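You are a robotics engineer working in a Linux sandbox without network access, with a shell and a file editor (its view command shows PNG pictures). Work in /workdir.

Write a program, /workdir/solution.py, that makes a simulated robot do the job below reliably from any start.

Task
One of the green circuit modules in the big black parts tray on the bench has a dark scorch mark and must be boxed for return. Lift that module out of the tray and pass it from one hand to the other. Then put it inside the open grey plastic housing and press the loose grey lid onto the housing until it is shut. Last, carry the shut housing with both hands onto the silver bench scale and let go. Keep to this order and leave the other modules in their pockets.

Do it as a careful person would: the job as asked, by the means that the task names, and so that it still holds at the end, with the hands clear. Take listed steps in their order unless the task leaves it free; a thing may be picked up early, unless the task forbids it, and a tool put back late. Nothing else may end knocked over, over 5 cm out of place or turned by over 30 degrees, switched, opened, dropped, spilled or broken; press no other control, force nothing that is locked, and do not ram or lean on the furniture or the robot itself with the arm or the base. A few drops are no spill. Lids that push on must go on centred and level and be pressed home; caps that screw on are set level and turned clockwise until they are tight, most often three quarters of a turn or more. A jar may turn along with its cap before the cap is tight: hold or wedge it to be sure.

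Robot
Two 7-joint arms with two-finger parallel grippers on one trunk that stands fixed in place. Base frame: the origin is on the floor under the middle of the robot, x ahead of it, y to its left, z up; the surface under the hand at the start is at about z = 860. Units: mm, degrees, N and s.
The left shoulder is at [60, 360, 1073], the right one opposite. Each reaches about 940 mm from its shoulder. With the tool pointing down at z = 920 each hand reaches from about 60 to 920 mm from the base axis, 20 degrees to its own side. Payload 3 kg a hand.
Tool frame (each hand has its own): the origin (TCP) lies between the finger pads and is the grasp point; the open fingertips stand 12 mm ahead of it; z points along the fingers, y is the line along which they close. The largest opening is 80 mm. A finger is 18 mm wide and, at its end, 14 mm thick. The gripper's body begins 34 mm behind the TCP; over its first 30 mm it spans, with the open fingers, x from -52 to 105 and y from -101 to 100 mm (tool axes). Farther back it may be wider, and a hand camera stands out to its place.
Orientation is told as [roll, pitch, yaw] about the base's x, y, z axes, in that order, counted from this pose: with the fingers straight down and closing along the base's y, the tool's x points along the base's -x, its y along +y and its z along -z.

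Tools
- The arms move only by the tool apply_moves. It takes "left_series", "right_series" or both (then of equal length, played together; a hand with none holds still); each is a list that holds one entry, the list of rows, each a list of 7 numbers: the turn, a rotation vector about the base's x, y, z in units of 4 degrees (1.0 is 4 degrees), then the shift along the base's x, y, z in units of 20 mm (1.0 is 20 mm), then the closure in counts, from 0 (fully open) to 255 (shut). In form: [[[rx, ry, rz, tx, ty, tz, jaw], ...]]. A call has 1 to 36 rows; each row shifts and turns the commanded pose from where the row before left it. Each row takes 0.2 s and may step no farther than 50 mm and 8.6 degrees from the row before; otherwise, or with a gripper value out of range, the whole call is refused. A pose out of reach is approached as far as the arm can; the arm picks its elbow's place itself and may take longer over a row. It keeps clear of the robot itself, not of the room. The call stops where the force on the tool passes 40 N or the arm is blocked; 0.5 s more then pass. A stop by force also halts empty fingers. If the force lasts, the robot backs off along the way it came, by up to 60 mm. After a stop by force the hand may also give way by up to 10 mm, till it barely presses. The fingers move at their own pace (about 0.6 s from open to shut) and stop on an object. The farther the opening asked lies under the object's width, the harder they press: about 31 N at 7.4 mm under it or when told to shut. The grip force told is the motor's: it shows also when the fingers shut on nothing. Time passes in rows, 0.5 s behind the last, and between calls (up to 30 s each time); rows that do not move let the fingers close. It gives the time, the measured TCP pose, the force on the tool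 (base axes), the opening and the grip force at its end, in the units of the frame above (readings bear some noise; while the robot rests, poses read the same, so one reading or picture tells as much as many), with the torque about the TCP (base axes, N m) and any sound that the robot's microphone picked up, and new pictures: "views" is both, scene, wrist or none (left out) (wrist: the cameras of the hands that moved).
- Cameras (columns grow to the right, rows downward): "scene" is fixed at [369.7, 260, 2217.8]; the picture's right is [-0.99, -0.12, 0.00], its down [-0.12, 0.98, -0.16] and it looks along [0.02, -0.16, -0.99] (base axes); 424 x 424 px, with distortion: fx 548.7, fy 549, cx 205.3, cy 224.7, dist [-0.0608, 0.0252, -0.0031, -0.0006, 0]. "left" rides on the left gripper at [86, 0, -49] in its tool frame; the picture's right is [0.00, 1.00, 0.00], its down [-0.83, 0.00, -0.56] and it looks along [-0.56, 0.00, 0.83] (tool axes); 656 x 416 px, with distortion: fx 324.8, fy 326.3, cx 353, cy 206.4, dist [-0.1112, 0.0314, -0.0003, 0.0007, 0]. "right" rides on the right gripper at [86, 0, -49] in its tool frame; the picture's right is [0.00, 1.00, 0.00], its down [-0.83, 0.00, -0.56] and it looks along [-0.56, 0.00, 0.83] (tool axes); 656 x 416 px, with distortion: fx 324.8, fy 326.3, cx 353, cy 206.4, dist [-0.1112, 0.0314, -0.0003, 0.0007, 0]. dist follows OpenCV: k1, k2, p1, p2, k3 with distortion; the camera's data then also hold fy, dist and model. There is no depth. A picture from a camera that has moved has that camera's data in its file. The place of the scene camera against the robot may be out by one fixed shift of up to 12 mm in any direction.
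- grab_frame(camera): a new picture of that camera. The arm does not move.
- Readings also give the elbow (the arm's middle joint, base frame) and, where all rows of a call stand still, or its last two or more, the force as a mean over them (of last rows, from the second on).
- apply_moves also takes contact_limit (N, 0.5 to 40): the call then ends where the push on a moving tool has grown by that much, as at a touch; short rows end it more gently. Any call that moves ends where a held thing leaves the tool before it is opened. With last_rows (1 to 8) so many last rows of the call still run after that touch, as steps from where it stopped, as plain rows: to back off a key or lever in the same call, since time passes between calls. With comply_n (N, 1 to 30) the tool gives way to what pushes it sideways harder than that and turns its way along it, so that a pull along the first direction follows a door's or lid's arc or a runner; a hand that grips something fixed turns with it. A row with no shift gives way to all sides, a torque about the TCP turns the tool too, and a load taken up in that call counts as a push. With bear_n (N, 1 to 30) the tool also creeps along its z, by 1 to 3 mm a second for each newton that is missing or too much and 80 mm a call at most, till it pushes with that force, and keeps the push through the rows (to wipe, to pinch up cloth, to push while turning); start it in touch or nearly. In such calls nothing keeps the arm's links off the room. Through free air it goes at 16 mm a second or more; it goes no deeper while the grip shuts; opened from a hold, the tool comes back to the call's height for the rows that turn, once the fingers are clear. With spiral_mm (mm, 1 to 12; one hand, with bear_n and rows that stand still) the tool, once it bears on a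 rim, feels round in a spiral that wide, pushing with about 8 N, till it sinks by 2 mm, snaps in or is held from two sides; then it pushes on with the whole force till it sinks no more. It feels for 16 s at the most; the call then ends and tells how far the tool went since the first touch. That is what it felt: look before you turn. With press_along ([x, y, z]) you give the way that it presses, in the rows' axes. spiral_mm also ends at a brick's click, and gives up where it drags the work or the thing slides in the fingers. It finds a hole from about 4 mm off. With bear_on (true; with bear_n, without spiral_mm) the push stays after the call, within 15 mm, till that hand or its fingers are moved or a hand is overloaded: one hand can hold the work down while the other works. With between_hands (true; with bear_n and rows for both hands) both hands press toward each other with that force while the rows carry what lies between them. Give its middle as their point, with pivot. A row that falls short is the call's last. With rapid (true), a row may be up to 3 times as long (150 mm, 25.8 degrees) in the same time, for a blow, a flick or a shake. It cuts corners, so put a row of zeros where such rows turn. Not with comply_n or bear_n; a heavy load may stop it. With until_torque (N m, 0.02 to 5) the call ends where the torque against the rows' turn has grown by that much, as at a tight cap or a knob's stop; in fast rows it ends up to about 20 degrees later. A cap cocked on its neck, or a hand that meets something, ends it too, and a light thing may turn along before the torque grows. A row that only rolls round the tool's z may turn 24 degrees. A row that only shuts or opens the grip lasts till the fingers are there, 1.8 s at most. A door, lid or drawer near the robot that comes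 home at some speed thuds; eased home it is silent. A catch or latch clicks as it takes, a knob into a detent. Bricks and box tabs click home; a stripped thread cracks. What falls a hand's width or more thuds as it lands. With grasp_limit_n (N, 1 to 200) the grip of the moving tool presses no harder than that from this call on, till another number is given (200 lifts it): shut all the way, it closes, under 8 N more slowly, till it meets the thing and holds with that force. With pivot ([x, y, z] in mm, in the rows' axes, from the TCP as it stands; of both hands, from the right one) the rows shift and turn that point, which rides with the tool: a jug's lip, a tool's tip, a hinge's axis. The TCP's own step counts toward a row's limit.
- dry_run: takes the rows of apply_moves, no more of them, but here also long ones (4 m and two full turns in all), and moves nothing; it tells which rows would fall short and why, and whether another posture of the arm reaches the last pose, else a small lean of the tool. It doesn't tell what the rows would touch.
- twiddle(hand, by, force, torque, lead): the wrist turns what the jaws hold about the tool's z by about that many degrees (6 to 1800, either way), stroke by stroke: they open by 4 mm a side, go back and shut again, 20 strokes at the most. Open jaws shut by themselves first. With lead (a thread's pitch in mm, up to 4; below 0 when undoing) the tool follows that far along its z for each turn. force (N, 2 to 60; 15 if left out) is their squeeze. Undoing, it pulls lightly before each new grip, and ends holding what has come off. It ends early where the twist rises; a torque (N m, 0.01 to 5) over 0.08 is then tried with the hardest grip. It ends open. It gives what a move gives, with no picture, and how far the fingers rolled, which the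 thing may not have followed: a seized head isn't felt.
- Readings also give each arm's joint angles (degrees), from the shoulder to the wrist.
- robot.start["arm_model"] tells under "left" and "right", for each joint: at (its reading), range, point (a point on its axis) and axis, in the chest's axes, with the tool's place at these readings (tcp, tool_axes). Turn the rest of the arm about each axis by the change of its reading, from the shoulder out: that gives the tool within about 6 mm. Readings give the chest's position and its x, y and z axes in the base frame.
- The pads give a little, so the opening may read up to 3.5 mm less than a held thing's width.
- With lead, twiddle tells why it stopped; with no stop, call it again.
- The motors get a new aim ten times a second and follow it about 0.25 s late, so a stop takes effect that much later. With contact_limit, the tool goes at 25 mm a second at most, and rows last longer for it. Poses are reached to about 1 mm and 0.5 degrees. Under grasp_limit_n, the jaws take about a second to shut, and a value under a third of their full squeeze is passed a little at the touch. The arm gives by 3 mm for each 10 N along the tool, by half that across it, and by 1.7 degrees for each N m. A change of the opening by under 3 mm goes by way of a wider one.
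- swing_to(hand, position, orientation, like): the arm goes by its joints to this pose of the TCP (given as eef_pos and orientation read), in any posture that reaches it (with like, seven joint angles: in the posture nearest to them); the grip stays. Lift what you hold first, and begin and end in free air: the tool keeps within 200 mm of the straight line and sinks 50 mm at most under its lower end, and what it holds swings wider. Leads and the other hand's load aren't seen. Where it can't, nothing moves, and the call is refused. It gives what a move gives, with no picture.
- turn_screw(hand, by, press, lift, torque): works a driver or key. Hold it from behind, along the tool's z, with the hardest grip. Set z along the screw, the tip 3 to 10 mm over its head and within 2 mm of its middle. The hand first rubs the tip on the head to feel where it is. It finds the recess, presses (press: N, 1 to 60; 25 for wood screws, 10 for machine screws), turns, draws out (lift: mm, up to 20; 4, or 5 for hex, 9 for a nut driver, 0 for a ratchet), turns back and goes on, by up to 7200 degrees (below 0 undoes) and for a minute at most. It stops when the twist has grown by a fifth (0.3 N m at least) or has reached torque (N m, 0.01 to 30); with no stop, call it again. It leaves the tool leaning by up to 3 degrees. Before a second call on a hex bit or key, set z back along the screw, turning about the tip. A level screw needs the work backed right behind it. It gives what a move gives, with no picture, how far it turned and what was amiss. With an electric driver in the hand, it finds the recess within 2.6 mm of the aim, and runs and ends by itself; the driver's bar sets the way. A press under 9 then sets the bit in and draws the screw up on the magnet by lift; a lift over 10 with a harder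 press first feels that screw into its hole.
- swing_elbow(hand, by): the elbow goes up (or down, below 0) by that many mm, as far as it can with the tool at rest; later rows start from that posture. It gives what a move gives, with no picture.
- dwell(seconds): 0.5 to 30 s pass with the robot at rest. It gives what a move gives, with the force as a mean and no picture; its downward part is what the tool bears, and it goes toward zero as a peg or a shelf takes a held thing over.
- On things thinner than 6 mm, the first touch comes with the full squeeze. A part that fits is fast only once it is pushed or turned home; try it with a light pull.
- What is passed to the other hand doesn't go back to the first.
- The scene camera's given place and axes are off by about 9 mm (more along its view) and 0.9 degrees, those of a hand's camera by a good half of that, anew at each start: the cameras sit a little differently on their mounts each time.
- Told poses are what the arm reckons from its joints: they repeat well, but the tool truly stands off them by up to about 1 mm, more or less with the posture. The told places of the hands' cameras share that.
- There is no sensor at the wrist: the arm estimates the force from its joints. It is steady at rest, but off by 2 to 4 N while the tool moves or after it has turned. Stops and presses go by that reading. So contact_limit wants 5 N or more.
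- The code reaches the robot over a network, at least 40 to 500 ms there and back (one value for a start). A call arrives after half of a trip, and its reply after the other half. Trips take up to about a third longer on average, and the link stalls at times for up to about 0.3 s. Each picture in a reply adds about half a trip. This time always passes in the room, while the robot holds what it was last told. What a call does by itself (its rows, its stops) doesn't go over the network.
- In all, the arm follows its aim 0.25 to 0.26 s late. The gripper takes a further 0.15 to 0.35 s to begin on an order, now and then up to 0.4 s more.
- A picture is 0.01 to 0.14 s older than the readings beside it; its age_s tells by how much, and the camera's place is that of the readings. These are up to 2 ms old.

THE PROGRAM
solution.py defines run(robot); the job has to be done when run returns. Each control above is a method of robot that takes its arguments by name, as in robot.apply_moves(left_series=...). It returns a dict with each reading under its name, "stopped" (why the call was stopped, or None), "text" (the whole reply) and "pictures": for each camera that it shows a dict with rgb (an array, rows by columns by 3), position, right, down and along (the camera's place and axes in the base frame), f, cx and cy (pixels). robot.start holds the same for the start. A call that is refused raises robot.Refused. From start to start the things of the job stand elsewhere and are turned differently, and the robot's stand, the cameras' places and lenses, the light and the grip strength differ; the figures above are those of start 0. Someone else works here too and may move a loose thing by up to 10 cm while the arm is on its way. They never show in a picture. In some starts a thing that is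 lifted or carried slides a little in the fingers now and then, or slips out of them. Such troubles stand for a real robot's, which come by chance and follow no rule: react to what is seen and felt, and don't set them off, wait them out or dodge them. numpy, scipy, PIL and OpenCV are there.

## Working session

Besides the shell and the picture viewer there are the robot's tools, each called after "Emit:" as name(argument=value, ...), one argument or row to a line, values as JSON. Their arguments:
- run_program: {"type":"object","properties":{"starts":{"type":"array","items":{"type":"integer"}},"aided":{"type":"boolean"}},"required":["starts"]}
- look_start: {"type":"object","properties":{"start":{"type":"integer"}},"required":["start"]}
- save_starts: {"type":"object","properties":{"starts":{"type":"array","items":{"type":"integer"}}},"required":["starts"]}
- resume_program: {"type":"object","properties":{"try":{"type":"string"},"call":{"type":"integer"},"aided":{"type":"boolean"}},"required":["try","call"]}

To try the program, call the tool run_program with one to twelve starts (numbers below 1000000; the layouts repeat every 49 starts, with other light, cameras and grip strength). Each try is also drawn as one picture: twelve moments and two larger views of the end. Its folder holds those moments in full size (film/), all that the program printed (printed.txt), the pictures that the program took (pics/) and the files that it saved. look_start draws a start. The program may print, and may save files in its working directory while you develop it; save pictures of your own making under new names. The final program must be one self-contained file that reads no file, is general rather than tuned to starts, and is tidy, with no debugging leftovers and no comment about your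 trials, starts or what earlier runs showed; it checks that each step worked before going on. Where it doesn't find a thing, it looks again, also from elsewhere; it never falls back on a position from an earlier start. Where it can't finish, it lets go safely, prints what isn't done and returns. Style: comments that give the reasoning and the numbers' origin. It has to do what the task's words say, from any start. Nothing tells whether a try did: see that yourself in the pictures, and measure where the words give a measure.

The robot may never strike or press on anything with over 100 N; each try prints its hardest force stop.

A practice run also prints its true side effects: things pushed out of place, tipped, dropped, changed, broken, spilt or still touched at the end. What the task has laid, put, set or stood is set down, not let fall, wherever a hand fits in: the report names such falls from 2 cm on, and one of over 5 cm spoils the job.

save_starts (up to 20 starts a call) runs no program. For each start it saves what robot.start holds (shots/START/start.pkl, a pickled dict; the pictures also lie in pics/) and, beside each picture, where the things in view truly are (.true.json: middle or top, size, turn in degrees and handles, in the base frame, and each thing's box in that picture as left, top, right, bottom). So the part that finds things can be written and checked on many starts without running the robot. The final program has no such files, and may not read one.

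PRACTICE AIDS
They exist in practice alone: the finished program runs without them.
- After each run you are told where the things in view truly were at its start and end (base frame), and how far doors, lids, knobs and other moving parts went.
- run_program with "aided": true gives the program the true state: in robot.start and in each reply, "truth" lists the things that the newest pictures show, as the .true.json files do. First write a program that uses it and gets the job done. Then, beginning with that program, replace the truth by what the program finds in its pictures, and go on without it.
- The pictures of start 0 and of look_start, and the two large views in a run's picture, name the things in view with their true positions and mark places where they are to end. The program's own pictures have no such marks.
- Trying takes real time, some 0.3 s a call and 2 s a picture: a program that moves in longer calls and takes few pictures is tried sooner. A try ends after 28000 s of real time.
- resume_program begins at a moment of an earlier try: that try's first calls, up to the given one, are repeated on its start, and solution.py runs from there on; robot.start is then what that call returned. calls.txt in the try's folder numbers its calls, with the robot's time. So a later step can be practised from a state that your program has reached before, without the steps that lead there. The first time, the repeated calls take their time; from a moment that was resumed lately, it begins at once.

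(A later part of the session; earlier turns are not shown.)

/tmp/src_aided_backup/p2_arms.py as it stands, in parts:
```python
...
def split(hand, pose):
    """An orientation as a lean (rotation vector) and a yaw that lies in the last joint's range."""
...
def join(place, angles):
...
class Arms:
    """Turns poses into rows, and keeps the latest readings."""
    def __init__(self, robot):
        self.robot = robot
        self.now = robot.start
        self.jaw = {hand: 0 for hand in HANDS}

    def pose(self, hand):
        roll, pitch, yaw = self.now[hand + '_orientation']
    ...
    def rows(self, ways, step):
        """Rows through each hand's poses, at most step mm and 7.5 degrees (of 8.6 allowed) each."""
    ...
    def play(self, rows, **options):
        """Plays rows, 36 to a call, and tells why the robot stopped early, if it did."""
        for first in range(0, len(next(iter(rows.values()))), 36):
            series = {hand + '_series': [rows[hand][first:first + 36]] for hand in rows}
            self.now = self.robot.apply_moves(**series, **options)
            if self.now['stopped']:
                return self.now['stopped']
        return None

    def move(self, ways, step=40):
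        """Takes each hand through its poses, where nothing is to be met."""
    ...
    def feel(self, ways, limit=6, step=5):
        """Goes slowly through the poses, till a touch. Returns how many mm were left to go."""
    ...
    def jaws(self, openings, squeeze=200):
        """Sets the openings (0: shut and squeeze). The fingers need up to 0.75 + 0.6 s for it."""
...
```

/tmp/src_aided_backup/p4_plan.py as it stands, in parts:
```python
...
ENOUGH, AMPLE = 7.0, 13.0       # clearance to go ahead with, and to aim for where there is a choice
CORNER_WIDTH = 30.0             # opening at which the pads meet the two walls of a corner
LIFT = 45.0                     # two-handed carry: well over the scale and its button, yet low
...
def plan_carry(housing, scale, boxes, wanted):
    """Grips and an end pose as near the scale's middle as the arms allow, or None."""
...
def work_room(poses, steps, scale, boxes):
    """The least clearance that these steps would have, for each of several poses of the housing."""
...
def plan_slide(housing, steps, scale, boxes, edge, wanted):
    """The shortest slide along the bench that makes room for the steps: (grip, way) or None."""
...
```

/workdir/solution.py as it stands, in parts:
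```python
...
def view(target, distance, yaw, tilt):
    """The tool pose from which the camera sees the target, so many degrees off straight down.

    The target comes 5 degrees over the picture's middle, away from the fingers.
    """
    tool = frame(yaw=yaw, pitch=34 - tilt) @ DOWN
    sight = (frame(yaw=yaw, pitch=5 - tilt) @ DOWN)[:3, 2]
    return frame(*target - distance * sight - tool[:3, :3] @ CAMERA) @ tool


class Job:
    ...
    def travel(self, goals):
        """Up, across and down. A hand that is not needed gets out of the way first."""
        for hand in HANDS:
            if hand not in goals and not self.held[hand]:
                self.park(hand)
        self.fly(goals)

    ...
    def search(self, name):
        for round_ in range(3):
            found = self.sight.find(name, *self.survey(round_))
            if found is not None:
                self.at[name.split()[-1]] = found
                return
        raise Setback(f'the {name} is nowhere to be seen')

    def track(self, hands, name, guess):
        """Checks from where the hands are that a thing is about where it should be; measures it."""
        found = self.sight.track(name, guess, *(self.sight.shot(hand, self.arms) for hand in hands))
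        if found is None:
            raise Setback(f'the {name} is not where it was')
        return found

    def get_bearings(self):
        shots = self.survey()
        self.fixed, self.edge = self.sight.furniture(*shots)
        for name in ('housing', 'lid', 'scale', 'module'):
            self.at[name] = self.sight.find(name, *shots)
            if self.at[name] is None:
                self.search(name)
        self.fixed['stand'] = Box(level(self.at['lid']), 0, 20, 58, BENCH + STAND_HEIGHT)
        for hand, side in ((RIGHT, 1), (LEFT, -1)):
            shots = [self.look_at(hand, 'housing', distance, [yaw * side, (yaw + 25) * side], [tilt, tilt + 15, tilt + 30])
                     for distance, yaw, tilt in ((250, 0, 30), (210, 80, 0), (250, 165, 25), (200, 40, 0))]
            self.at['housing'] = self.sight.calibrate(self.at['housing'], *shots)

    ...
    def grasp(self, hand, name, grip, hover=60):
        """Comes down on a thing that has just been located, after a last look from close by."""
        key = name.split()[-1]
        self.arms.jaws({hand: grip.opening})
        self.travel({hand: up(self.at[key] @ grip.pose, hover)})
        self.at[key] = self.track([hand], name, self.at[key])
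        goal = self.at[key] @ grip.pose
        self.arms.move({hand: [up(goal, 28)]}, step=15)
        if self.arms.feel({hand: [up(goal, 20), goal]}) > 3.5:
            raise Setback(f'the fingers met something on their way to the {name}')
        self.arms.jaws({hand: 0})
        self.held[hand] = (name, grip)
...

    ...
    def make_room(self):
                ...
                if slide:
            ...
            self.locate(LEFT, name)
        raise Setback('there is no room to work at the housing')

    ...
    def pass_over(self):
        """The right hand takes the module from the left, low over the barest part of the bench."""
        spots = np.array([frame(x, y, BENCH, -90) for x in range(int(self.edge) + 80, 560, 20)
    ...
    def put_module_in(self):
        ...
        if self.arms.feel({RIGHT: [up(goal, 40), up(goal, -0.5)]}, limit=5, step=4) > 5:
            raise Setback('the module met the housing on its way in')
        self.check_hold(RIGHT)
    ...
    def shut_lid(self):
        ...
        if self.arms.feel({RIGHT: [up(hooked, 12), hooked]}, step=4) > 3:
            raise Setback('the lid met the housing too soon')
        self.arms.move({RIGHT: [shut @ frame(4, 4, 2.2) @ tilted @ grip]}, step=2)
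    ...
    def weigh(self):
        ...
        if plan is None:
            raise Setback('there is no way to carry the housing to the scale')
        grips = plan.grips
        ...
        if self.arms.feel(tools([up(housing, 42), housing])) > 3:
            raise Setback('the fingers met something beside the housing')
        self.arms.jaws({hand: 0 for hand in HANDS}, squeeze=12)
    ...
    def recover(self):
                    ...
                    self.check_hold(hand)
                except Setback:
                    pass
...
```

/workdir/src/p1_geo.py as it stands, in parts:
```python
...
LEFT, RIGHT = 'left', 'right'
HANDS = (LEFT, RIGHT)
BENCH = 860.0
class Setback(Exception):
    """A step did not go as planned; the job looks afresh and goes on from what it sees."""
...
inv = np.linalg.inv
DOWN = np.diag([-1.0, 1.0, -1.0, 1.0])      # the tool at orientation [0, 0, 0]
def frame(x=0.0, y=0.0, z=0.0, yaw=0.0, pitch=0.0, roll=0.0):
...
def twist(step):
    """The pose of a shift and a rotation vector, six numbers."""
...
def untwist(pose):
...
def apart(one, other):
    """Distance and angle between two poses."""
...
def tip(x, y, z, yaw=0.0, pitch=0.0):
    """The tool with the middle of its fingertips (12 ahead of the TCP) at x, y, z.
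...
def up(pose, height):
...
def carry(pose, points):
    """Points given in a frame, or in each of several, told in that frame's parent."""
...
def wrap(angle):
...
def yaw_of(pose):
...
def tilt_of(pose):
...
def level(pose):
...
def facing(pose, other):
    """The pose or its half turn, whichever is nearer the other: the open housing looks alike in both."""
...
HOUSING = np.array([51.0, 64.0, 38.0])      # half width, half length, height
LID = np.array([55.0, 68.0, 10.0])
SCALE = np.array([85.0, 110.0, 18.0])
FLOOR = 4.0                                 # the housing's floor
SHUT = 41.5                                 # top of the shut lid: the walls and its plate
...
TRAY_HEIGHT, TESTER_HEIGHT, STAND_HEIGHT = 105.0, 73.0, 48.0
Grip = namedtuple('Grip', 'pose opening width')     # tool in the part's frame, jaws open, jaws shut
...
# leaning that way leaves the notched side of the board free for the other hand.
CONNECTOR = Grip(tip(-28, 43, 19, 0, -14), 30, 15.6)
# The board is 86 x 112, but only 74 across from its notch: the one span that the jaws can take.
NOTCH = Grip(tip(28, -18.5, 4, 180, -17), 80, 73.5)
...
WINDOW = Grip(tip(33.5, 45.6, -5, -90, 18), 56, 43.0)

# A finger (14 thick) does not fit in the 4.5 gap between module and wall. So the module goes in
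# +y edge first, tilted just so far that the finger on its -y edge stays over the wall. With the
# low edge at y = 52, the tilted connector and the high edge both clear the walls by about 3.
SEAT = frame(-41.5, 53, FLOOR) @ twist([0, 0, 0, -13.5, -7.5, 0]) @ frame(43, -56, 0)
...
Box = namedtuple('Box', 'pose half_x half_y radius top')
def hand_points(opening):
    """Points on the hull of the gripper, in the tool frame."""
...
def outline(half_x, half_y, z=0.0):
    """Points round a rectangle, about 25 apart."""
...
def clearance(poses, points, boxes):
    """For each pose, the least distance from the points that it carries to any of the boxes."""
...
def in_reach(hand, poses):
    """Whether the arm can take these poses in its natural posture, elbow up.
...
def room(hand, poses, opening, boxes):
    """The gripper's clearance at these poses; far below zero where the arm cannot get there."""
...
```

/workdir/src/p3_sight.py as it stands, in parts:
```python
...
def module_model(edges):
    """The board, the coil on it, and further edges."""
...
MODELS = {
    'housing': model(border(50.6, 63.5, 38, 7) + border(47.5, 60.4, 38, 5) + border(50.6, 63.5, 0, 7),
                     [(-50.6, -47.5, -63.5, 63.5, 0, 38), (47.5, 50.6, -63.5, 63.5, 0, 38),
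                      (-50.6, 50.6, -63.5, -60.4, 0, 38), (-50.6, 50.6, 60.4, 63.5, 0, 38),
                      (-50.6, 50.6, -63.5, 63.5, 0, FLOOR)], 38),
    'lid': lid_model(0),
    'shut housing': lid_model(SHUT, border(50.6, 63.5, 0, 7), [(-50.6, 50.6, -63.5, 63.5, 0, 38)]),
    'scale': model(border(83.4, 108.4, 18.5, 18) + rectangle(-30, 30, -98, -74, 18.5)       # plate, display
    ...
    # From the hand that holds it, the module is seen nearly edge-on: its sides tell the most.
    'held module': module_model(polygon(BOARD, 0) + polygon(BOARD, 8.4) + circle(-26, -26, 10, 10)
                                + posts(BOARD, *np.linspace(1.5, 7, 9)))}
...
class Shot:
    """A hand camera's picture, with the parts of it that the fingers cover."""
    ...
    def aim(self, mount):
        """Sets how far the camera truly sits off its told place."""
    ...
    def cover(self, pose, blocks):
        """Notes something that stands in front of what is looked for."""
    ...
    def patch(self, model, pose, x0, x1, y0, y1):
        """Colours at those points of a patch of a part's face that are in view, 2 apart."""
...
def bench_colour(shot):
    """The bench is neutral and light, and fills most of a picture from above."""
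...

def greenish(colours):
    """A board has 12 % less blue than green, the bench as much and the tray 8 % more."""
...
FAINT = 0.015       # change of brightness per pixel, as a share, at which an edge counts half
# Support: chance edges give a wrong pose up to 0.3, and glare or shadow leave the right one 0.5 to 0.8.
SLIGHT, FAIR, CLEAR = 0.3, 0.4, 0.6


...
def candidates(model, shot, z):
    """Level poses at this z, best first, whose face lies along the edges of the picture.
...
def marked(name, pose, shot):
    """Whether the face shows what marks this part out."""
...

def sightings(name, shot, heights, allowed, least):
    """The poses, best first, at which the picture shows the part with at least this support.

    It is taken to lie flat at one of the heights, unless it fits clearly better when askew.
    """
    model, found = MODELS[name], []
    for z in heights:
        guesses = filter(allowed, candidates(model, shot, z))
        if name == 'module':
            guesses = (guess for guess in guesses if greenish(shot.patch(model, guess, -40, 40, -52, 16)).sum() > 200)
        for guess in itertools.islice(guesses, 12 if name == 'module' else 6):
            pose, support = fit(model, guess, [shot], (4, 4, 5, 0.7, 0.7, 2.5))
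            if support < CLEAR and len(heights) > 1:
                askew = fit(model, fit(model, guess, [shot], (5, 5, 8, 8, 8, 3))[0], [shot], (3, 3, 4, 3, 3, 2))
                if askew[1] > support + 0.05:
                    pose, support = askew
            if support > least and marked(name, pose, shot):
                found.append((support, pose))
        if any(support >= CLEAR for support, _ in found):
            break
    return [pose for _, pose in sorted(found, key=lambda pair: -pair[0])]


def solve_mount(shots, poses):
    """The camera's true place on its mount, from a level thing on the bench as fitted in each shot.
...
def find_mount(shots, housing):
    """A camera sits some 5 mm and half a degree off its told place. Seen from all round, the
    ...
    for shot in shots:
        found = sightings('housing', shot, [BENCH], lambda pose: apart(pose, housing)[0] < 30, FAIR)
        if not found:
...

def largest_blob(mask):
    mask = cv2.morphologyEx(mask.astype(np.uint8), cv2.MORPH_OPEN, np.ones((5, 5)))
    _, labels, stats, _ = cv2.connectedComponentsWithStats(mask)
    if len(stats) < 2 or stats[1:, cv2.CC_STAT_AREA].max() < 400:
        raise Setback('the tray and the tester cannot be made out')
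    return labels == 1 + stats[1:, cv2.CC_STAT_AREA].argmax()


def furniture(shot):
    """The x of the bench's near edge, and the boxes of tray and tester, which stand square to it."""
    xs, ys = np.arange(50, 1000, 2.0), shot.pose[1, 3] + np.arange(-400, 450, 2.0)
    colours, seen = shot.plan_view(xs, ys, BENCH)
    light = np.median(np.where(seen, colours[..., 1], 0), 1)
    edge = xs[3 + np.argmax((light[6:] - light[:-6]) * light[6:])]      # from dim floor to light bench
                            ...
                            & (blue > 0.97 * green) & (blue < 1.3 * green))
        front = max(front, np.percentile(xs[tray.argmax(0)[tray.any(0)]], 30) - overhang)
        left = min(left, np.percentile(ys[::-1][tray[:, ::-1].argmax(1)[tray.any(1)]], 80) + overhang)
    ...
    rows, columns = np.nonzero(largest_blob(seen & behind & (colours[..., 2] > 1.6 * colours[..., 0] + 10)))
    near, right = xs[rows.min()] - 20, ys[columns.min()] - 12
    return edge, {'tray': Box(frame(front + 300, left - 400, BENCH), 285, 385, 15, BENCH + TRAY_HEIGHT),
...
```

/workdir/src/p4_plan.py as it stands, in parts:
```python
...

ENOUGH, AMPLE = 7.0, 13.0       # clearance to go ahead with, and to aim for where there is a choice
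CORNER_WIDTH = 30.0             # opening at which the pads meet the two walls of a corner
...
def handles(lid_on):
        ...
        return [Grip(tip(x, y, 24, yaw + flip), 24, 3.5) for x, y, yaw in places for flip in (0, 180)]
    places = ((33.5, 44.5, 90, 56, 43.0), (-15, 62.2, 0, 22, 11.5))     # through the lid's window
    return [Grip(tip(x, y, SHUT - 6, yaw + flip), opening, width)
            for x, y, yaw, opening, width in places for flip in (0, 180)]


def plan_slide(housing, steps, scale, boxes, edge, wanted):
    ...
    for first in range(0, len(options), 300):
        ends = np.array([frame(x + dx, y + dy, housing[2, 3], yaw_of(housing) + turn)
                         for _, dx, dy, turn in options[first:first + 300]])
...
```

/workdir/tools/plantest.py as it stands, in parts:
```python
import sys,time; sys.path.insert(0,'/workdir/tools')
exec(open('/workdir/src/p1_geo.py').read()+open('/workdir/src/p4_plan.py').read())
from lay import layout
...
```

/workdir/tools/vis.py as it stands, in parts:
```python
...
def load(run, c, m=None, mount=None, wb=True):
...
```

```bash
cd /workdir; python3 - <<'E'
p='src/p3_sight.py'; s=open(p).read()
a=s.index('def sightings('); b=s.index('def solve_mount(')
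s=s[:a]+'''def sightings(name, shot, heights, allowed, least):
    """The poses, best first, at which the picture shows the part with at least this support.

    It is taken to lie flat. Only a part that can lie at several heights can also lie askew.
    """
    model, found = MODELS[name], []
    for z in heights:
        guesses = filter(allowed, candidates(model, shot, z))
        if name == 'module':    # a sixth of the 1400 points on the board, at the least
            guesses = (guess for guess in guesses if greenish(shot.patch(model, guess, -40, 40, -52, 16)).sum() > 200)
        for guess in itertools.islice(guesses, 12 if name == 'module' else 6):
            pose, support = fit(model, guess, [shot], (4, 4, 5, 0.7, 0.7, 2.5))
            if len(heights) > 1:
                askew = fit(model, fit(model, guess, [shot], (5, 5, 8, 8, 8, 3))[0], [shot], (3, 3, 4, 3, 3, 2))
                if askew[1] > support + 0.05:
                    pose, support = askew
            if support > least and marked(name, pose, shot):
                if support > CERTAIN:
                    return [pose]
                found.append((support, pose))
    return [pose for _, pose in sorted(found, key=lambda pair: -pair[0])]


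'''+s[b:]
s=s.replace('''# Support: chance edges give a wrong pose up to 0.3, and glare or shadow leave the right one 0.5 to 0.8.
SLIGHT, FAIR, CLEAR = 0.3, 0.4, 0.6
''','''# Support for a pose. Chance edges give up to 0.3, and the best look-alike in a picture about 0.5;
# glare and shadow leave the true pose between 0.5 and 0.85.
SLIGHT, FAIR, GOOD, CERTAIN = 0.3, 0.4, 0.5, 0.64
''')
s=s.replace("lambda pose: apart(pose, housing)[0] < 30, FAIR)","lambda pose: apart(pose, housing)[0] < 30, GOOD)")
s=s.replace('''def greenish(''','''class Camera:
    """A hand's camera. Its colour cast is taken from its first picture, which is of the bench."""

    def __init__(self, arms, hand):
        self.arms, self.hand = arms, hand
        self.mount, self.cast = np.eye(4), None

    def shot(self):
        picture = self.arms.robot.grab_frame(camera=self.hand)['pictures'][self.hand]
        shot = Shot(picture, self.arms.pose(self.hand), self.arms.width(self.hand), self.mount)
        if self.cast is None:
            self.cast = bench_colour(shot)
        shot.rgb *= self.cast[1] / self.cast
        return shot


def greenish(''')
s=s.replace('''    'held module': module_model(''','''    'module side': module_model(''')
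open(p,'w').write(s)

p='src/p2_arms.py'; s=open(p).read()
s=s.replace('''        self.jaw = {hand: 0 for hand in HANDS}
''','''        self.jaw = {hand: 0 for hand in HANDS}
        self.heard = ''     # what the microphone has picked up
''')
s=s.replace('''            if self.now['stopped']:
''','''            self.heard += self.now['text'].partition('heard:')[2].partition('\\n')[0]
            if self.now['stopped']:
''')
open(p,'w').write(s)

p='src/p1_geo.py'; s=open(p).read()
s=s.replace("CONNECTOR = Grip(tip(-28, 43, 19, 0, -14), 30, 15.6)","CONNECTOR = Grip(tip(-28, 43, 18, 0, -14), 30, 15.6)")
s=s.replace('''
# A finger (14 thick) does not fit''','''# Upright grips by which a part that has slipped out can be moved to where those above have room:
# across or along the connector, and from the lid's window to its side or its end.
SPARE_GRIPS = {name: [Grip(tip(x, y, z, yaw + half), opening, width)
                      for x, y, z, yaw, opening, width in grips for half in (0, 180)]
               for name, grips in (('module', [(-15, 43, 19, 0, 30, 15.6), (-15.6, 43, 19, 90, 60, 44.0)]),
                                   ('lid', [(33.5, 44.5, -6, 90, 56, 43.0), (-15, 62.2, -6, 0, 22, 11.5)]))}

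# A finger (14 thick) does not fit''')
open(p,'w').write(s)

p='src/p4_plan.py'; s=open(p).read()
s=s.replace('''    places = ((33.5, 44.5, 90, 56, 43.0), (-15, 62.2, 0, 22, 11.5))     # through the lid's window
    return [Grip(tip(x, y, SHUT - 6, yaw + flip), opening, width)
            for x, y, yaw, opening, width in places for flip in (0, 180)]
''','''    return [grip._replace(pose=up(grip.pose, SHUT)) for grip in SPARE_GRIPS['lid']]
''')
s=s.replace("frame(x + dx, y + dy, housing[2, 3], yaw_of(housing) + turn)","frame(x + dx, y + dy, min(housing[2, 3], BENCH + 1), yaw_of(housing) + turn)")
s=s.replace("ENOUGH, AMPLE = 7.0, 13.0       # clearance to go ahead with, and to aim for where there is a choice","# Clearances: the least that will do, what to go ahead with, and what to aim for if there is a choice.\nSCANT, ENOUGH, AMPLE = 3.0, 7.0, 13.0")
open(p,'w').write(s)
E
cat > src/p5_job.py <<'E'


# ---------------------------------------------------------------- the job

TRAVEL = BENCH + TRAY_HEIGHT + 25       # what is higher than this passes over all on the bench
PARK = {LEFT: tip(420, 530, 1100), RIGHT: tip(420, -500, 1100)}
INWARD = {LEFT: -1, RIGHT: 1}           # the way each wrist has most room to turn
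CAMERA = np.array([86.0, 0.0, -49.0])   # in the tool frame; it looks 34 degrees toward the fingers

# How to look at each part: from how far and at what tilt (a lid glares from straight above), and
# how high over the bench it may lie. The usual height comes first; a fit bridges steps of 16.
Look = namedtuple('Look', 'distance tilt heights')
LOOKS = {'module': Look(210, 0, (49, 65, 2, 18, 33, 81, 97)),
         'housing': Look(210, 0, (0,)),
         'lid': Look(210, 25, (STAND_HEIGHT + LID[2], SHUT, LID[2], 26, 74)),
         'shut housing': Look(210, 25, (0, SCALE[2])),
         'scale': Look(300, 0, (0,))}
# Slack of a fit. From a slant the two edges of the housing's rim, 3 apart, are easily mixed up, so
# such a view only trims what the same camera has measured from above.
NEAR, TRIM = (3, 3, 1.5, 1, 1, 2), (1.2, 1.2, 0.7, 0.3, 0.3, 0.6)

Hold = namedtuple('Hold', 'name grip')


def view(target, distance, yaw, tilt):
    """The tool pose from which the camera sees the target, so many degrees off straight down.

    The target comes 5 degrees over the picture's middle, away from the fingers.
    """
    tool = frame(yaw=yaw, pitch=34 - tilt) @ DOWN
    sight = (frame(yaw=yaw, pitch=5 - tilt) @ DOWN)[:3, 2]
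    return frame(*target - distance * sight - tool[:3, :3] @ CAMERA) @ tool


class Job:
    """Each step can be taken up again from whatever state a setback has left."""

    def __init__(self, robot):
        self.arms = Arms(robot)
        self.cameras = {hand: Camera(self.arms, hand) for hand in HANDS}
        self.at = {}                                # where each thing was last seen
        self.fixed = {}                             # boxes of the tray, the tester, the lid's stand
        self.edge = None                            # x of the bench's near edge
        self.held = {hand: None for hand in HANDS}
        self.lifted = set()                         # things that have left their first place
        self.passed = False                         # whether the module has changed hands
        self.steps = ['bearings', 'module', 'lid', 'carry']     # what is still to do

    @property
    def case(self):
        """The name that the housing goes by now."""
        return 'housing' if 'lid' in self.steps else 'shut housing'

    # ------------------------------------------------------------ getting about

    def boxes(self, *without):
        """All that stands on the bench."""
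        boxes = dict(self.fixed, scale=Box(self.at['scale'], *SCALE[:2] - 15, 15, BENCH + SCALE[2] + 3))
        boxes[self.case] = Box(level(self.at[self.case]), *HOUSING[:2], 0, BENCH + HOUSING[2])
        if 'lid' in self.steps:
            boxes['lid'] = Box(level(self.at['lid']), *LID[:2], 0, self.at['lid'][2, 3])
        in_hand = [hold.name for hold in self.held.values() if hold]
        return {name: box for name, box in boxes.items() if name not in (*without, *in_hand)}

    def along_tray(self):
        """The x of the tray's front and the y of its two ends. The bench is at least that long."""
        tray = self.fixed['tray']
        (x, y), length = tray.pose[:2, 3], tray.half_y + tray.radius
        return x - tray.half_x - tray.radius, y - length, y + length

    def raised(self, hand, pose):
        """The pose lifted, if need be, till the gripper and what it holds can travel."""
        lowest = carry(pose, hand_points(80))[:, 2].min()
        if self.held[hand]:
            name, grip = self.held[hand]
            lowest = min(lowest, carry(pose @ inv(grip.pose), MODELS[name].points)[:, 2].min() - 10)
        return up(pose, max(0, TRAVEL - lowest))

    def fly(self, goals):
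        """Up, across and down."""
        self.arms.move({hand: [self.raised(hand, self.arms.pose(hand)), self.raised(hand, goal), goal]
                        for hand, goal in goals.items()},
                       step=25 if any(self.held[hand] for hand in goals) else 45)

    def travel(self, hand, goal):
        """Flies there, once the other hand is out of the way."""
        self.park(RIGHT if hand == LEFT else LEFT)
        self.fly({hand: goal})

    def park(self, hand):
        pose = PARK[hand]
        if self.held[hand]:     # a load waits over the bench, not over the floor
            _, right_end, left_end = self.along_tray()
            y = left_end + 100 if hand == LEFT else right_end + 130
            pose = self.raised(hand, frame(self.edge + 130, y, BENCH, -90) @ self.held[hand].grip.pose)
        if apart(self.arms.pose(hand), pose)[0] > 20:
            self.fly({hand: pose})

    # ------------------------------------------------------------ looking

    def shot(self, hand):
        """A picture of what lies beyond the hand and its load."""
        shot = self.cameras[hand].shot()
        if self.held[hand]:
            name, grip = self.held[hand]
            shot.cover(self.arms.pose(hand) @ inv(grip.pose), MODELS[name].blocks)
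        return shot

    def look_at(self, hand, target, distance, yaw, tilt):
        """A picture from this view, or from the nearest one to it that is in reach."""
        if self.held[hand]:
            distance, tilt = distance + 50, tilt + 15
        elif self.arms.width(hand) < 70:
            self.arms.jaws({hand: 80})
        for lean, turn in itertools.product((0, 15, 30, 45), (0, 30, -30)):
            pose = self.raised(hand, view(target, distance, (yaw + turn) * INWARD[hand], tilt + lean))
            if tilt + lean <= 60 and in_reach(hand, pose):
                self.travel(hand, pose)
                return self.shot(hand)
        return None

    def spot(self, name, shot, least):
        """Where a picture, if there is one, shows the thing. Only a module lies in the tray."""
        def allowed(pose):
            return pose[0, 3] > self.edge and (name == 'module' or clearance(
                frame(*pose[:2, 3], BENCH), np.zeros((1, 3)), [self.fixed['tray'], self.fixed['tester']]) > 25)
        heights = BENCH + np.array(LOOKS[name].heights)
        if name in self.at:
            heights = sorted(heights, key=lambda z: abs(z - self.at[name][2, 3]))
        return sightings(name, shot, heights, allowed, least) if shot else []

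    def hunches(self, hand, name):
        """Where a thing may be: where it was, then wherever it shows from high over the bench."""
        front, right_end, left_end = self.along_tray()
        xs = [(self.edge + front) / 2] + [front + 130, front + 330] * (name == 'module')
        places = [np.array([x, y, BENCH + 40]) for x in xs for y in np.arange(left_end + 100, right_end, -280)]
        first = {'module': (front + 130, left_end - 180), 'lid': (front - 100, right_end + 260)}
        first = first.get(name, (front - 100, left_end - 100))
        if name in self.at:
            first = self.at[name][:2, 3]
            yield self.at[name]
        for place in sorted(places, key=lambda place: np.linalg.norm(place[:2] - first)):
            yield from self.spot(name, self.look_at(hand, place, 400, 0, 8), SLIGHT)[:2]

    def locate(self, hand, name):
        """Finds a thing that lies free, and measures it from close by."""
        distance, tilt, _ = LOOKS[name]
        for pose, yaw in zip(self.hunches(hand, name), itertools.cycle((0, 60, 120))):
            for _ in range(3):
                target = (pose @ frame(z=MODELS[name].face))[:3, 3]
                found = self.spot(name, self.look_at(hand, target, distance, yaw, tilt), GOOD)
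                if not found:
                    break
                moved, pose = apart(found[0], pose)[0], found[0]
                if moved < 35:      # else it lay too far out in the picture to be measured well
                    self.at[name] = facing(pose, self.at.get(name, pose)) if name == 'housing' else pose
                    return self.at[name]
        raise Setback(f'the {name} is nowhere to be seen')

    def track(self, name, shots, slack):
        """Checks that a thing is still about where it was, and measures it anew."""
        pose, support = fit(MODELS[name], self.at[name], shots, slack)
        if support < FAIR:
            raise Setback(f'the {name} is not where it was')
        self.at[name] = pose
        return pose

    def in_hand(self, hand, shot, model, slack):
        """Where the held thing is. It may have slid, most easily by pivoting between the pads."""
        tool, grip = self.arms.pose(hand), self.held[hand].grip
        fits = [fit(MODELS[model], tool @ frame(pitch=pivot) @ inv(grip.pose), [shot], slack)
                for pivot in (0, -4, 4, -9, 9, -15, 15)]
        pose, support = max(fits, key=lambda pair: pair[1])
        if support < SLIGHT:
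            self.held[hand] = self.held[hand]._replace(grip=grip._replace())    # no longer the grip it was
            raise Setback(f'the {self.held[hand].name} has shifted in the {hand} hand')
        return pose

    def get_bearings(self):
        """Learns the bench, the cameras' places on their mounts, and where the things are."""
        for x, y in ((450, 300), (500, 400), (420, 200)):
            overview = self.look_at(LEFT, np.array([x, y, BENCH]), 480, 0, 8)
            if furniture(overview):
                break
        else:
            raise Setback('the tray and the tester cannot be made out')
        self.edge, self.fixed = furniture(overview)
        for hand in HANDS:
            housing = self.locate(hand, 'housing')
            shots = [self.look_at(hand, up(housing, HOUSING[2])[:3, 3], *aspect)
                     for aspect in ((200, 40, 0), (210, 80, 0), (250, 165, 25), (250, 0, 30))]
            self.cameras[hand].mount = find_mount([shot for shot in shots if shot], housing)
        overview.aim(self.cameras[LEFT].mount)
        self.edge, self.fixed = furniture(overview) or (self.edge, self.fixed)
        # The lid lies on a roll of tape, 115 across, whose middle is within 20 of its own.
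        self.fixed['stand'] = Box(level(self.locate(RIGHT, 'lid')), 0, 20, 58, BENCH + STAND_HEIGHT)
        self.locate(LEFT, 'scale')

    # ------------------------------------------------------------ taking hold and letting go

    def note_losses(self):
        """A thing that has left the fingers lies somewhere under where it was."""
        for hand, hold in self.held.items():
            if hold and self.arms.width(hand) < 2:
                pose = level(self.arms.pose(hand) @ inv(hold.grip.pose))
                self.at[hold.name] = up(pose, min(0, BENCH + 55 - pose[2, 3]))
                self.held[hand] = None

    def check_hold(self, hand):
        name = self.held[hand].name
        self.note_losses()
        if not self.held[hand]:
            raise Setback(f'the {name} has slipped out of the {hand} hand')

    def shut_on(self, hand, name, grip):
        """Shuts the jaws, and opens them again unless they stop at the width that they should."""
        self.arms.jaws({hand: 0})
        if abs(self.arms.width(hand) - grip.width) > 3:
            self.arms.jaws({hand: grip.opening})
            raise Setback(f'the {hand} hand has missed the {name}')
        self.held[hand] = Hold(name, grip)

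    def grasp(self, hand, name, grip, hover):
        """Comes down on a thing that has just been located, after a last look from close by."""
        self.arms.jaws({hand: grip.opening})
        self.travel(hand, self.at[name] @ frame(z=hover) @ grip.pose)
        thing = self.track(name, [self.shot(hand)], NEAR)
        self.arms.move({hand: [thing @ frame(z=28) @ grip.pose]}, step=15)
        if self.arms.feel({hand: [thing @ frame(z=20) @ grip.pose, thing @ grip.pose]}) > 4.5:
            raise Setback(f'the fingers met something on their way to the {name}')
        self.shut_on(hand, name, grip)

    def let_go(self, hand, rise=45):
        self.check_hold(hand)
        (name, grip), self.held[hand] = self.held[hand], None
        self.at[name] = level(self.arms.pose(hand) @ inv(grip.pose))
        self.arms.jaws({hand: grip.opening})
        self.arms.move({hand: [up(self.arms.pose(hand), rise)]}, step=12)

    def take_up(self, hand, name, grips):
        """Lifts a thing by the first of the grips, or, if that has no room, by the roomiest."""
        pose = self.locate(hand, name)
        in_tray = clearance(pose, np.zeros((1, 3)), [self.fixed['tray']]) < 0
        boxes = self.boxes(name, 'tray' * bool(in_tray)).values()
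        rooms = [room(hand, pose @ grip.pose, grip.opening, boxes) for grip in grips]
        self.grasp(hand, name, grips[0 if rooms[0] > 0 else np.argmax(rooms)], hover=65)
        self.lifted.add(name)
        self.arms.move({hand: [up(self.arms.pose(hand), 25)]}, step=6)
        self.check_hold(hand)

    def set_down(self, hand, next_grip):
        """Lays the load on a bare part of the bench near by, where the next grip will have room."""
        name, grip = self.held[hand]
        front, right_end, left_end = self.along_tray()
        z = BENCH + LID[2] * (name == 'lid')
        spots = np.array([frame(x, y, z, yaw) for x in np.arange(self.edge + 75, front - 60, 25)
                          for y in np.arange(right_end + 70, left_end, 25) for yaw in range(0, 360, 30)])
        boxes = self.boxes().values()
        free = np.min([clearance(spots, outline(*LID[:2]), boxes),
                       *(room(hand, spots @ each.pose, each.opening, boxes) for each in (grip, next_grip))], 0)
        distance = np.linalg.norm(spots[:, :3, 3] - self.arms.pose(hand)[:3, 3], axis=1)
        goal = spots[np.argmax(np.minimum(free, 20) - 0.01 * distance)] @ grip.pose
        self.travel(hand, up(goal, 40))
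        self.arms.feel({hand: [up(goal, -1)]})
        self.let_go(hand)

    def pick(self, hand, name, grip):
        """Sees to it that the hand holds the thing by this very grip."""
        if not self.held[hand]:
            self.take_up(hand, name, [grip, *SPARE_GRIPS[name]])
        if self.held[hand].grip is not grip:
            self.set_down(hand, grip)
            self.take_up(hand, name, [grip])

    # ------------------------------------------------------------ making room

    def slide_needed(self):
        """A slide that makes room at the housing, or None if it can stay where it is."""
        housing, scale, boxes = level(self.at[self.case]), self.at['scale'], self.boxes(self.case)
        # Till the module is in, either end of the housing can be the connector's.
        halves = np.array([housing, housing @ frame(yaw=180)][:2 if 'module' in self.steps else 1])
        # Room for all steps at once saves a later slide; in a tight spot, take them one by one.
        trials = [(self.steps[:count], ENOUGH) for count in range(len(self.steps), 0, -1)]
        for steps, wanted in [*trials, (self.steps[:1], SCANT)]:
            work = work_room(halves, steps, scale, boxes)
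            if work.max() >= wanted:
                self.at[self.case] = self.at[self.case] @ frame(yaw=180 * work.argmax())
                return None
            slide = (plan_slide(housing, steps, scale, boxes, self.edge, wanted + AMPLE - ENOUGH)
                     or plan_slide(housing, steps, scale, boxes, self.edge, wanted + 2))
            if slide:
                return slide
        raise Setback('there is no room to work at the housing')

    def make_room(self):
        """Slides the housing along the bench, if it stands too near something for the hands."""
        for _ in range(3):
            slide = self.slide_needed()
            if not slide:
                return
            grip, way = slide
            self.grasp(LEFT, self.case, grip, hover=90)
            # Bearing down by a millimetre (3 N) keeps the housing on the bench.
            short = self.arms.feel({LEFT: [up(pose @ grip.pose, -1) for pose in way[1:]]}, limit=15)
            self.let_go(LEFT)
            if short > 6:       # it has met something, so the neighbours may have been moved
                self.locate(LEFT, 'scale')
            self.locate(RIGHT, self.case)
        raise Setback('the housing will not go where there is room')

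    # ------------------------------------------------------------ the module

    def pass_over(self):
        """The right hand takes the module from the left, low over the barest part of the bench."""
        # Farther left than y = 180, the right arm comes too near the left one.
        spots = np.array([frame(x, y, BENCH, -90) for x in np.arange(self.edge + 80, 560, 20)
                          for y in range(-140, 181, 20)])
        spots = spots[in_reach(LEFT, up(spots, 85) @ CONNECTOR.pose)
                      & in_reach(RIGHT, up(spots, 85) @ NOTCH.pose)]
        bare = np.minimum(clearance(spots, outline(43, 56), self.boxes().values()), 40)
        spot = up(spots[np.argmax(bare - 0.05 * np.abs(spots[:, 1, 3] - 60))], 85)
        self.travel(LEFT, spot @ CONNECTOR.pose)
        self.arms.jaws({RIGHT: NOTCH.opening})
        outlook = spot @ view(np.array([0, -10, 10]), 210, 180, 55)
        self.fly({RIGHT: outlook})
        self.check_hold(LEFT)
        module = self.in_hand(LEFT, self.shot(RIGHT), 'module', (2, 2, 2, 2.5, 3, 2))
        entry = module @ frame(50, 0, 12) @ NOTCH.pose
        self.arms.move({RIGHT: [entry]}, step=20)
        try:
            # The open jaws clear the board by only 3 a side, so they are aimed again from here.
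            module, _ = fit(MODELS['module side'], module, [self.shot(RIGHT)], (1, 1, 1, 0.7, 0.7, 0.5))
            if self.arms.feel({RIGHT: [module @ frame(32) @ NOTCH.pose, module @ NOTCH.pose]}) > 3:
                raise Setback('the right fingers met something on their way to the module')
            self.shut_on(RIGHT, 'module', NOTCH)
        except Setback:
            self.arms.move({RIGHT: [module @ frame(32) @ NOTCH.pose, entry, outlook]}, step=12)
            raise
        self.passed, self.held[LEFT] = True, None
        self.arms.jaws({LEFT: CONNECTOR.opening})
        self.arms.move({LEFT: [module @ frame(-30, 0, 25) @ CONNECTOR.pose,
                               module @ frame(-70, 0, 60) @ CONNECTOR.pose]}, step=12)
        self.check_hold(RIGHT)

    def put_module_in(self):
        self.travel(RIGHT, up(self.at['housing'] @ SEAT @ NOTCH.pose, 80))
        module = self.in_hand(RIGHT, self.cameras[RIGHT].shot(), 'module side', (2, 0.7, 2, 0.4, 3, 0.4))
        goal = self.track('housing', [self.shot(RIGHT)], TRIM) @ SEAT @ inv(module) @ self.arms.pose(RIGHT)
        self.arms.move({RIGHT: [up(goal, 48)]}, step=12)
        # A touch within 12 of the goal is the floor: the rim would be met some 30 sooner.
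        if self.arms.feel({RIGHT: [up(goal, 40), up(goal, -0.5)]}, limit=5, step=4) > 12:
            raise Setback('the module met the housing on its way in')
        self.shot(RIGHT)
        self.let_go(RIGHT)
        self.at['module'] = up(self.at['housing'], FLOOR)

    def module_is_in(self):
        module = self.locate(RIGHT, 'module')
        if module[2, 3] > BENCH + FLOOR + 5 or tilt_of(module) > 4:
            return False
        self.at['housing'] = facing(self.locate(RIGHT, 'housing'), module)
        return apart(module, up(self.at['housing'], FLOOR))[0] < 10

    def box_module(self):
        if not self.passed:
            if 'module' not in self.lifted:
                self.locate(RIGHT, 'housing')
                self.make_room()
            self.pick(LEFT, 'module', CONNECTOR)
            self.pass_over()
        elif not self.held[RIGHT] and self.module_is_in():
            return
        else:       # once passed, the module stays with the right hand
            self.pick(RIGHT, 'module', NOTCH)
            self.locate(RIGHT, 'housing')
            self.make_room()
        self.put_module_in()
        if not self.module_is_in():
            raise Setback('the module does not lie in the housing')

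    # ------------------------------------------------------------ the lid

    def put_lid_on(self):
        """The lid fits within a millimetre, so the housing is made to line itself up.

        The corner farthest from the hand goes down first, 3.5 wide of the walls, while the rest of
        the skirt (7 deep) is still over them. It is drawn against both walls, and draws the
        housing along by some 5 while the lid comes level.
        """
        self.travel(RIGHT, self.at['housing'] @ frame(0, -60, SHUT + 85) @ WINDOW.pose)
        lid = self.in_hand(RIGHT, self.cameras[RIGHT].shot(), 'lid', (1, 2, 3, 3, 1, 0.7))
        grip = inv(lid) @ self.arms.pose(RIGHT)
        shut = up(level(self.track('housing', [self.shot(RIGHT)], TRIM)), SHUT + 0.8)
        corner = frame(-52, -65, -LID[2])
        tilted = corner @ twist([0, 0, 0, 2.5, -3.1, 0]) @ inv(corner)
        hooked = shut @ frame(-3.5, -3.5, 2.2) @ tilted @ grip
        self.arms.move({RIGHT: [up(hooked, 50), up(hooked, 18)]}, step=15)
        if self.arms.feel({RIGHT: [up(hooked, 12), hooked]}, step=4) > 3:
            raise Setback('the lid met the housing too soon')
        self.arms.move({RIGHT: [shut @ frame(4, 4, 2.2) @ tilted @ grip]}, step=2)
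        self.arms.move({RIGHT: [shut @ frame(6, 6, 1.5) @ grip]}, step=1)
        self.arms.feel({RIGHT: [shut @ frame(6, 6, -3) @ grip]}, step=1)
        self.let_go(RIGHT, rise=25)
        self.at['housing'] = self.at['housing'] @ frame(5, 5)
        self.at['lid'] = up(level(self.at['housing']), SHUT)

    def press_lid(self):
        """Presses on the lid's middle till it snaps (at some 8 N). Tells how high it then stands."""
        press = frame(*self.at['lid'][:2, 3], BENCH + SHUT, yaw_of(self.at['lid'])) @ tip(0, 0, 0, -90, 18)
        self.arms.jaws({RIGHT: 0})
        if apart(self.arms.pose(RIGHT), press)[0] > 90:
            self.travel(RIGHT, up(press, 30))
        for force in (18, 32):
            self.arms.move({RIGHT: [up(press, 18)]}, step=15)
            self.arms.feel({RIGHT: [up(press, -14)]}, limit=force, step=3)
            proud = carry(self.arms.pose(RIGHT), hand_points(0))[:, 2].min() - BENCH - SHUT
            if 'snap' in self.arms.heard or abs(proud) > 4:
                break
        self.arms.move({RIGHT: [up(press, 40)]}, step=15)
        return proud

    def lid_lies_on(self):
        """Whether the lid lies level, with its skirt over the walls."""
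        lid = self.locate(RIGHT, 'lid')
        return abs(lid[2, 3] - BENCH - SHUT) < 3.5 and tilt_of(lid) < 2

    def shut_lid(self):
        if 'lid' not in self.lifted:
            self.make_room()
            self.pick(RIGHT, 'lid', WINDOW)
        elif self.held[RIGHT] or not self.lid_lies_on():
            self.pick(RIGHT, 'lid', WINDOW)
            self.locate(RIGHT, 'housing')
            self.make_room()
        if self.held[RIGHT]:
            self.put_lid_on()
        proud = self.press_lid()
        if not self.lid_lies_on() or ('snap' not in self.arms.heard and proud > 2):
            raise Setback('the lid is not shut')
        self.at['shut housing'] = up(level(self.at['lid']), -SHUT)

    # ------------------------------------------------------------ onto the scale

    def corners_held(self):
        """The pads meet the walls of a corner at 16 to 28; on nothing they shut."""
        return all(8 < self.arms.width(hand) < CORNER_WIDTH + 8 for hand in HANDS)

    def scale_is_under(self, housing):
        shots = [self.shot(hand) for hand in HANDS]
        for shot in shots:
            shot.cover(housing, MODELS['shut housing'].blocks)
        return fit(MODELS['scale'], self.at['scale'], shots, NEAR)[1] > FAIR

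    def carry_over(self):
        housing, boxes = self.at['shut housing'], self.boxes('shut housing')
        plan = (plan_carry(level(housing), self.at['scale'], boxes, ENOUGH)
                or plan_carry(level(housing), self.at['scale'], boxes, SCANT))
        if not plan:
            raise Setback('there is no way to carry the housing to the scale')

        def tools(*poses):
            return {hand: [pose @ plan.grips[hand] for pose in poses] for hand in HANDS}

        def bear(*poses, step):
            """Rows from the planned pose, not the measured one: the arms give under the squeeze."""
            return not self.arms.play(self.arms.rows(tools(*poses), step)) and self.corners_held()
        open_wide = {hand: CORNER_WIDTH + 24 for hand in HANDS}
        self.arms.jaws(open_wide)
        self.travel(RIGHT, up(housing, 95) @ plan.grips[RIGHT] @ frame(25))
        self.fly({LEFT: up(housing, 95) @ plan.grips[LEFT] @ frame(25)})
        housing = level(self.track('shut housing', [self.shot(hand) for hand in HANDS], NEAR))
        self.arms.move(tools(up(housing, 50)), step=15)
        if self.arms.feel(tools(up(housing, 42), housing)) > 3:
            raise Setback('the fingers met something beside the housing')
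        # The slanting walls wedge the hands apart. At 12 N the jaws hold ten times the weight.
        self.arms.jaws({hand: 0 for hand in HANDS}, squeeze=12)
        way = [up(housing, LIFT), *plan.way[1:]]
        self.lifted.add('shut housing')
        if self.corners_held() and bear(housing, way[0], step=8) and bear(*way, step=16):
            if self.scale_is_under(way[-1]):
                bear(way[-1], up(plan.end, -1.5), step=4)
            elif bear(*way[::-1], step=16):     # the scale has been moved: back, to look for it
                bear(way[0], up(housing, -1.5), step=4)
        housing = level(self.arms.pose(RIGHT) @ inv(plan.grips[RIGHT]))
        if self.corners_held() and housing[2, 3] > BENCH + SCALE[2] + 5:    # stopped in mid-air
            self.arms.feel(tools(up(housing, BENCH - housing[2, 3])), limit=8)
        self.at['shut housing'] = housing
        self.arms.jaws(open_wide)
        self.arms.move({hand: [up(self.arms.pose(hand), 60)] for hand in HANDS}, step=8)
        self.fly(PARK)

    def is_on_scale(self):
        housing = inv(self.at['scale']) @ self.locate(LEFT, 'shut housing')
        return (abs(housing[2, 3] - SCALE[2]) < 4 and tilt_of(housing) < 3
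                and (np.abs(housing[:2, 3]) < SCALE[:2] - 10).all())

    def weigh(self):
        if 'shut housing' not in self.lifted or not self.is_on_scale():
            self.locate(LEFT, 'scale')
            self.locate(RIGHT, 'shut housing')
            self.make_room()
            self.carry_over()
            if not self.is_on_scale():
                raise Setback('the housing does not stand on the scale')
        self.fly(PARK)

    # ------------------------------------------------------------ setbacks

    def back_off(self):
        """Lifts both hands by the same height, so that neither runs into the other."""
        self.note_losses()
        if self.held[LEFT] and self.held[LEFT].name == self.case:
            self.let_go(LEFT)
        poses = {hand: self.arms.pose(hand) for hand in HANDS}
        rise = max(self.raised(hand, pose)[2, 3] - pose[2, 3] for hand, pose in poses.items())
        self.arms.play(self.arms.rows({hand: [pose, up(pose, rise + 1)] for hand, pose in poses.items()}, 12))
        self.note_losses()

    def give_up(self):
        for hand in HANDS:
            if self.held[hand]:
                self.set_down(hand, self.held[hand].grip)
        self.fly(PARK)


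def run(robot):
    job = Job(robot)
    work = {'bearings': (job.get_bearings, 'finding the parts'),
            'module': (job.box_module, 'passing the module and putting it in the housing'),
            'lid': (job.shut_lid, 'shutting the lid'),
            'carry': (job.weigh, 'carrying the housing onto the scale')}
    for attempt in range(15):
        try:
            if attempt:
                job.back_off()
            while job.steps and attempt < 12:
                work[job.steps[0]][0]()
                job.steps.pop(0)
            if job.steps:
                job.give_up()
            break
        except (Setback, robot.Refused) as why:
            print('Setback:', why)
    if job.steps:
        print('Not done:', '; '.join(work[step][1] for step in job.steps))
E
python3 - <<'E'
p='/workdir/src/p3_sight.py'; s=open(p).read()
s=s.replace('''    if len(stats) < 2 or stats[1:, cv2.CC_STAT_AREA].max() < 400:
        raise Setback('the tray and the tester cannot be made out')
    return labels == 1 + stats[1:, cv2.CC_STAT_AREA].argmax()
''','''    areas = np.r_[0, stats[1:, cv2.CC_STAT_AREA]]
    return (labels == areas.argmax()) & (areas.max() > 400)
''').replace("def largest_blob(mask):\n","def largest_blob(mask):\n    \"\"\"The largest patch of a mask, or an empty mask if all are mere specks.\"\"\"\n")
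s=s.replace('''        front = max(front,''','''        if not tray.any():
            return None
        front = max(front,''')
s=s.replace('''    near, right = xs[rows.min()]''','''    if not rows.size:
        return None
    near, right = xs[rows.min()]''')
s=s.replace('''which stand square to it."""''','''which stand square to it.

    None, if the picture does not show them.
    """''')
open(p,'w').write(s)
E
cat > src/dev_log.py <<'E'


# ======================= development hooks =======================
import pickle, sys, time, traceback
np.set_printoptions(precision=1, suppress=True, linewidth=200)
_f = open('log.txt', 'w')
_print = print
def log(*a): _print(*a, file=_f, flush=True)
def print(*a): _print(*(str(x)[:110] for x in a)); log('PRINT', *a)
TRUE = {'module': 'scorched control module', 'module side': 'scorched control module', 'housing': 'module housing', 'shut housing': 'module housing', 'lid': 'housing lid', 'scale': 'bench scale'}
_H = {'module': 15, 'module side': 15, 'housing': 19, 'shut housing': 19, 'lid': -5, 'scale': 9}
_P = None
def _where():
    out = []; f = sys._getframe(2)
    while f:
        n = f.f_code.co_name
        if f.f_code.co_filename == _where.__code__.co_filename and n not in ('run', 'play', 'shot', 'fly', 'wrapped') and n[0] not in '<_': out.append(n)
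        f = f.f_back
    return '.'.join(out[::-1])
class _Proxy:
    def __init__(s, robot): s.r = robot; s.start = robot.start; s.Refused = robot.Refused; s.n = 0; s.truth = None; s.last = robot.start; s.seen = {}; s.all = {}
    def __getattr__(s, name):
        fn = getattr(s.r, name)
        def call(**k):
            s.n += 1; r = fn(**k); w = _where()
            if name == 'grab_frame':
                s.truth = r.get('truth'); p = r['pictures'][k['camera']]
                cv2.imwrite(f'c{s.n:03d}.png', p['rgb'][:, :, ::-1])
                cam = _J.cameras[k['camera']]
                pickle.dump({'hand': k['camera'], 'where': w, 'truth': s.truth, 'cam': {a: b for a, b in p.items() if a != 'rgb'}, 'mount': cam.mount, 'cast': cam.cast, 'at': dict(_J.at),
                             'held': {h: (x.name, x.grip.pose) if x else None for h, x in _J.held.items()},
                             'now': {a: b for a, b in s.last.items() if a not in ('pictures', 'truth')}}, open(f'c{s.n:03d}.pkl', 'wb'))
                t = ''
                for x in s.truth or []:
                    if x['name'] in list(TRUE.values()) + ['duct tape']:
                        v = (x['centre'], x['yaw'], x['tilt']); s.all[x['name']] = x
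                        if s.seen.get(x['name']) != v: t += f" | {x['name'].split()[-1]} {v}"
                        s.seen[x['name']] = v
                log(s.n, 'PIC', k['camera'], w, t, 'HEARD ' + r['text'][-80:] if 'heard' in r['text'] else '')
            elif name == 'apply_moves':
                s.last = r; hs = [h for h in HANDS if h + '_series' in k]
                heard = r['text'].partition('heard:')[2].partition('\n')[0]
                log(s.n, f"t{r['time']:.0f}", w, len(k[hs[0] + '_series'][0]), *[f"{h[0]} {np.round(r[h + '_eef_pos']).astype(int).tolist()} F{np.round(r[h + '_contact_force']).astype(int).tolist()} w{r[h + '_gripper_width']} J{np.round(r[h + '_joint angles']).astype(int).tolist()}" for h in hs], ('STOP ' + str(r['stopped'])[:110]) if r['stopped'] else '', 'HEARD' + heard if heard else '')
            else: log(s.n, name, w, r['text'][:200])
            return r
        return call
def _err(name, P):
    x = _P.all.get(TRUE[name])
    if x is None: return f'at {P[:3, 3]} yaw {yaw_of(P):.1f} tilt {tilt_of(P):.1f}'
    d = level(P)[:3, :3].T @ ((P @ frame(z=_H[name]))[:3, 3] - x['centre']); a = wrap(yaw_of(P) - x['yaw'])
    if 'housing' in name: a = wrap(2 * a) / 2
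    return f"err {d} yaw {a:.1f} tilt {tilt_of(P):.1f}/{x['tilt']}"
_Q = {}
_fit = fit
def fit(model, guess, shots, slack):
    r = _fit(model, guess, shots, slack); _Q[r[0][:3, 3].tobytes()] = r[1]
    f = sys._getframe(1).f_code.co_name
    if f in ('track', 'pass_over', 'scale_is_under'):
        name = [k for k, v in MODELS.items() if v is model][0]; log('   ', f, name, 'q%.2f' % r[1], _err(name, r[0]), 'moved', untwist(inv(guess) @ r[0]))
    return r
def _hook(cls, name, after):
    fn = getattr(cls, name)
    def wrapped(*a, **k):
        t = time.process_time(); r = fn(*a, **k); after(a, r, time.process_time() - t); return r
    setattr(cls, name, wrapped)
def _q(P): return 'q%.2f' % _Q.get(P[:3, 3].tobytes(), -1)
_hook(Job, 'spot', lambda a, r, t: log('    spot', a[1], len(r), *((_q(r[0]), _err(a[1], r[0])) if r else ()), 'cpu %.0f' % t))
_hook(Job, 'in_hand', lambda a, r, t: log('    in_hand', a[3], _q(r), _err(a[3], r), 'vs nominal', untwist(a[0].held[a[1]].grip.pose @ inv(a[0].arms.pose(a[1])) @ r)))
_hook(Job, 'press_lid', lambda a, r, t: log('    proud %.1f' % r))
_hook(Job, 'slide_needed', lambda a, r, t: log('    slide', None if r is None else (untwist(inv(r[1][0]) @ r[1][-1]), r[0].width), 'cpu %.0f' % t))
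def _bear(a, r, t):
    j = a[0]; log('    mounts', *(untwist(c.mount) for c in j.cameras.values()))
    m, l = _P.all.get(TRUE['module']), _P.all.get(TRUE['lid']); f, _, e = j.along_tray(); T = j.fixed['tester']
    if m and l: log('    furniture err: edge %.0f front %.0f left %.0f tester %.0f %.0f' % (j.edge - l['centre'][0] + 150, f - m['centre'][0] + 94, e - m['centre'][1] - 160, T.pose[0, 3] - 150 - l['centre'][0] - 157, T.pose[1, 3] - 130 - l['centre'][1] - 560))
_hook(Job, 'get_bearings', _bear)
def _init(a, r, t):
    global _J; _J = a[0]
_hook(Job, '__init__', _init)
_run = run
def run(robot):
    global _P; _P = _Proxy(robot)
    try: _run(_P)
    except Exception: log(traceback.format_exc()); _print(traceback.format_exc()[-700:])
    log('cpu', time.process_time())
E
rm src/dev_truth.py; ./build.sh dev_log.py; python3 -m pyflakes solution.py 2>&1 | head
```

```text
1469 ../solution.py
python3.13: No module named pyflakes
```

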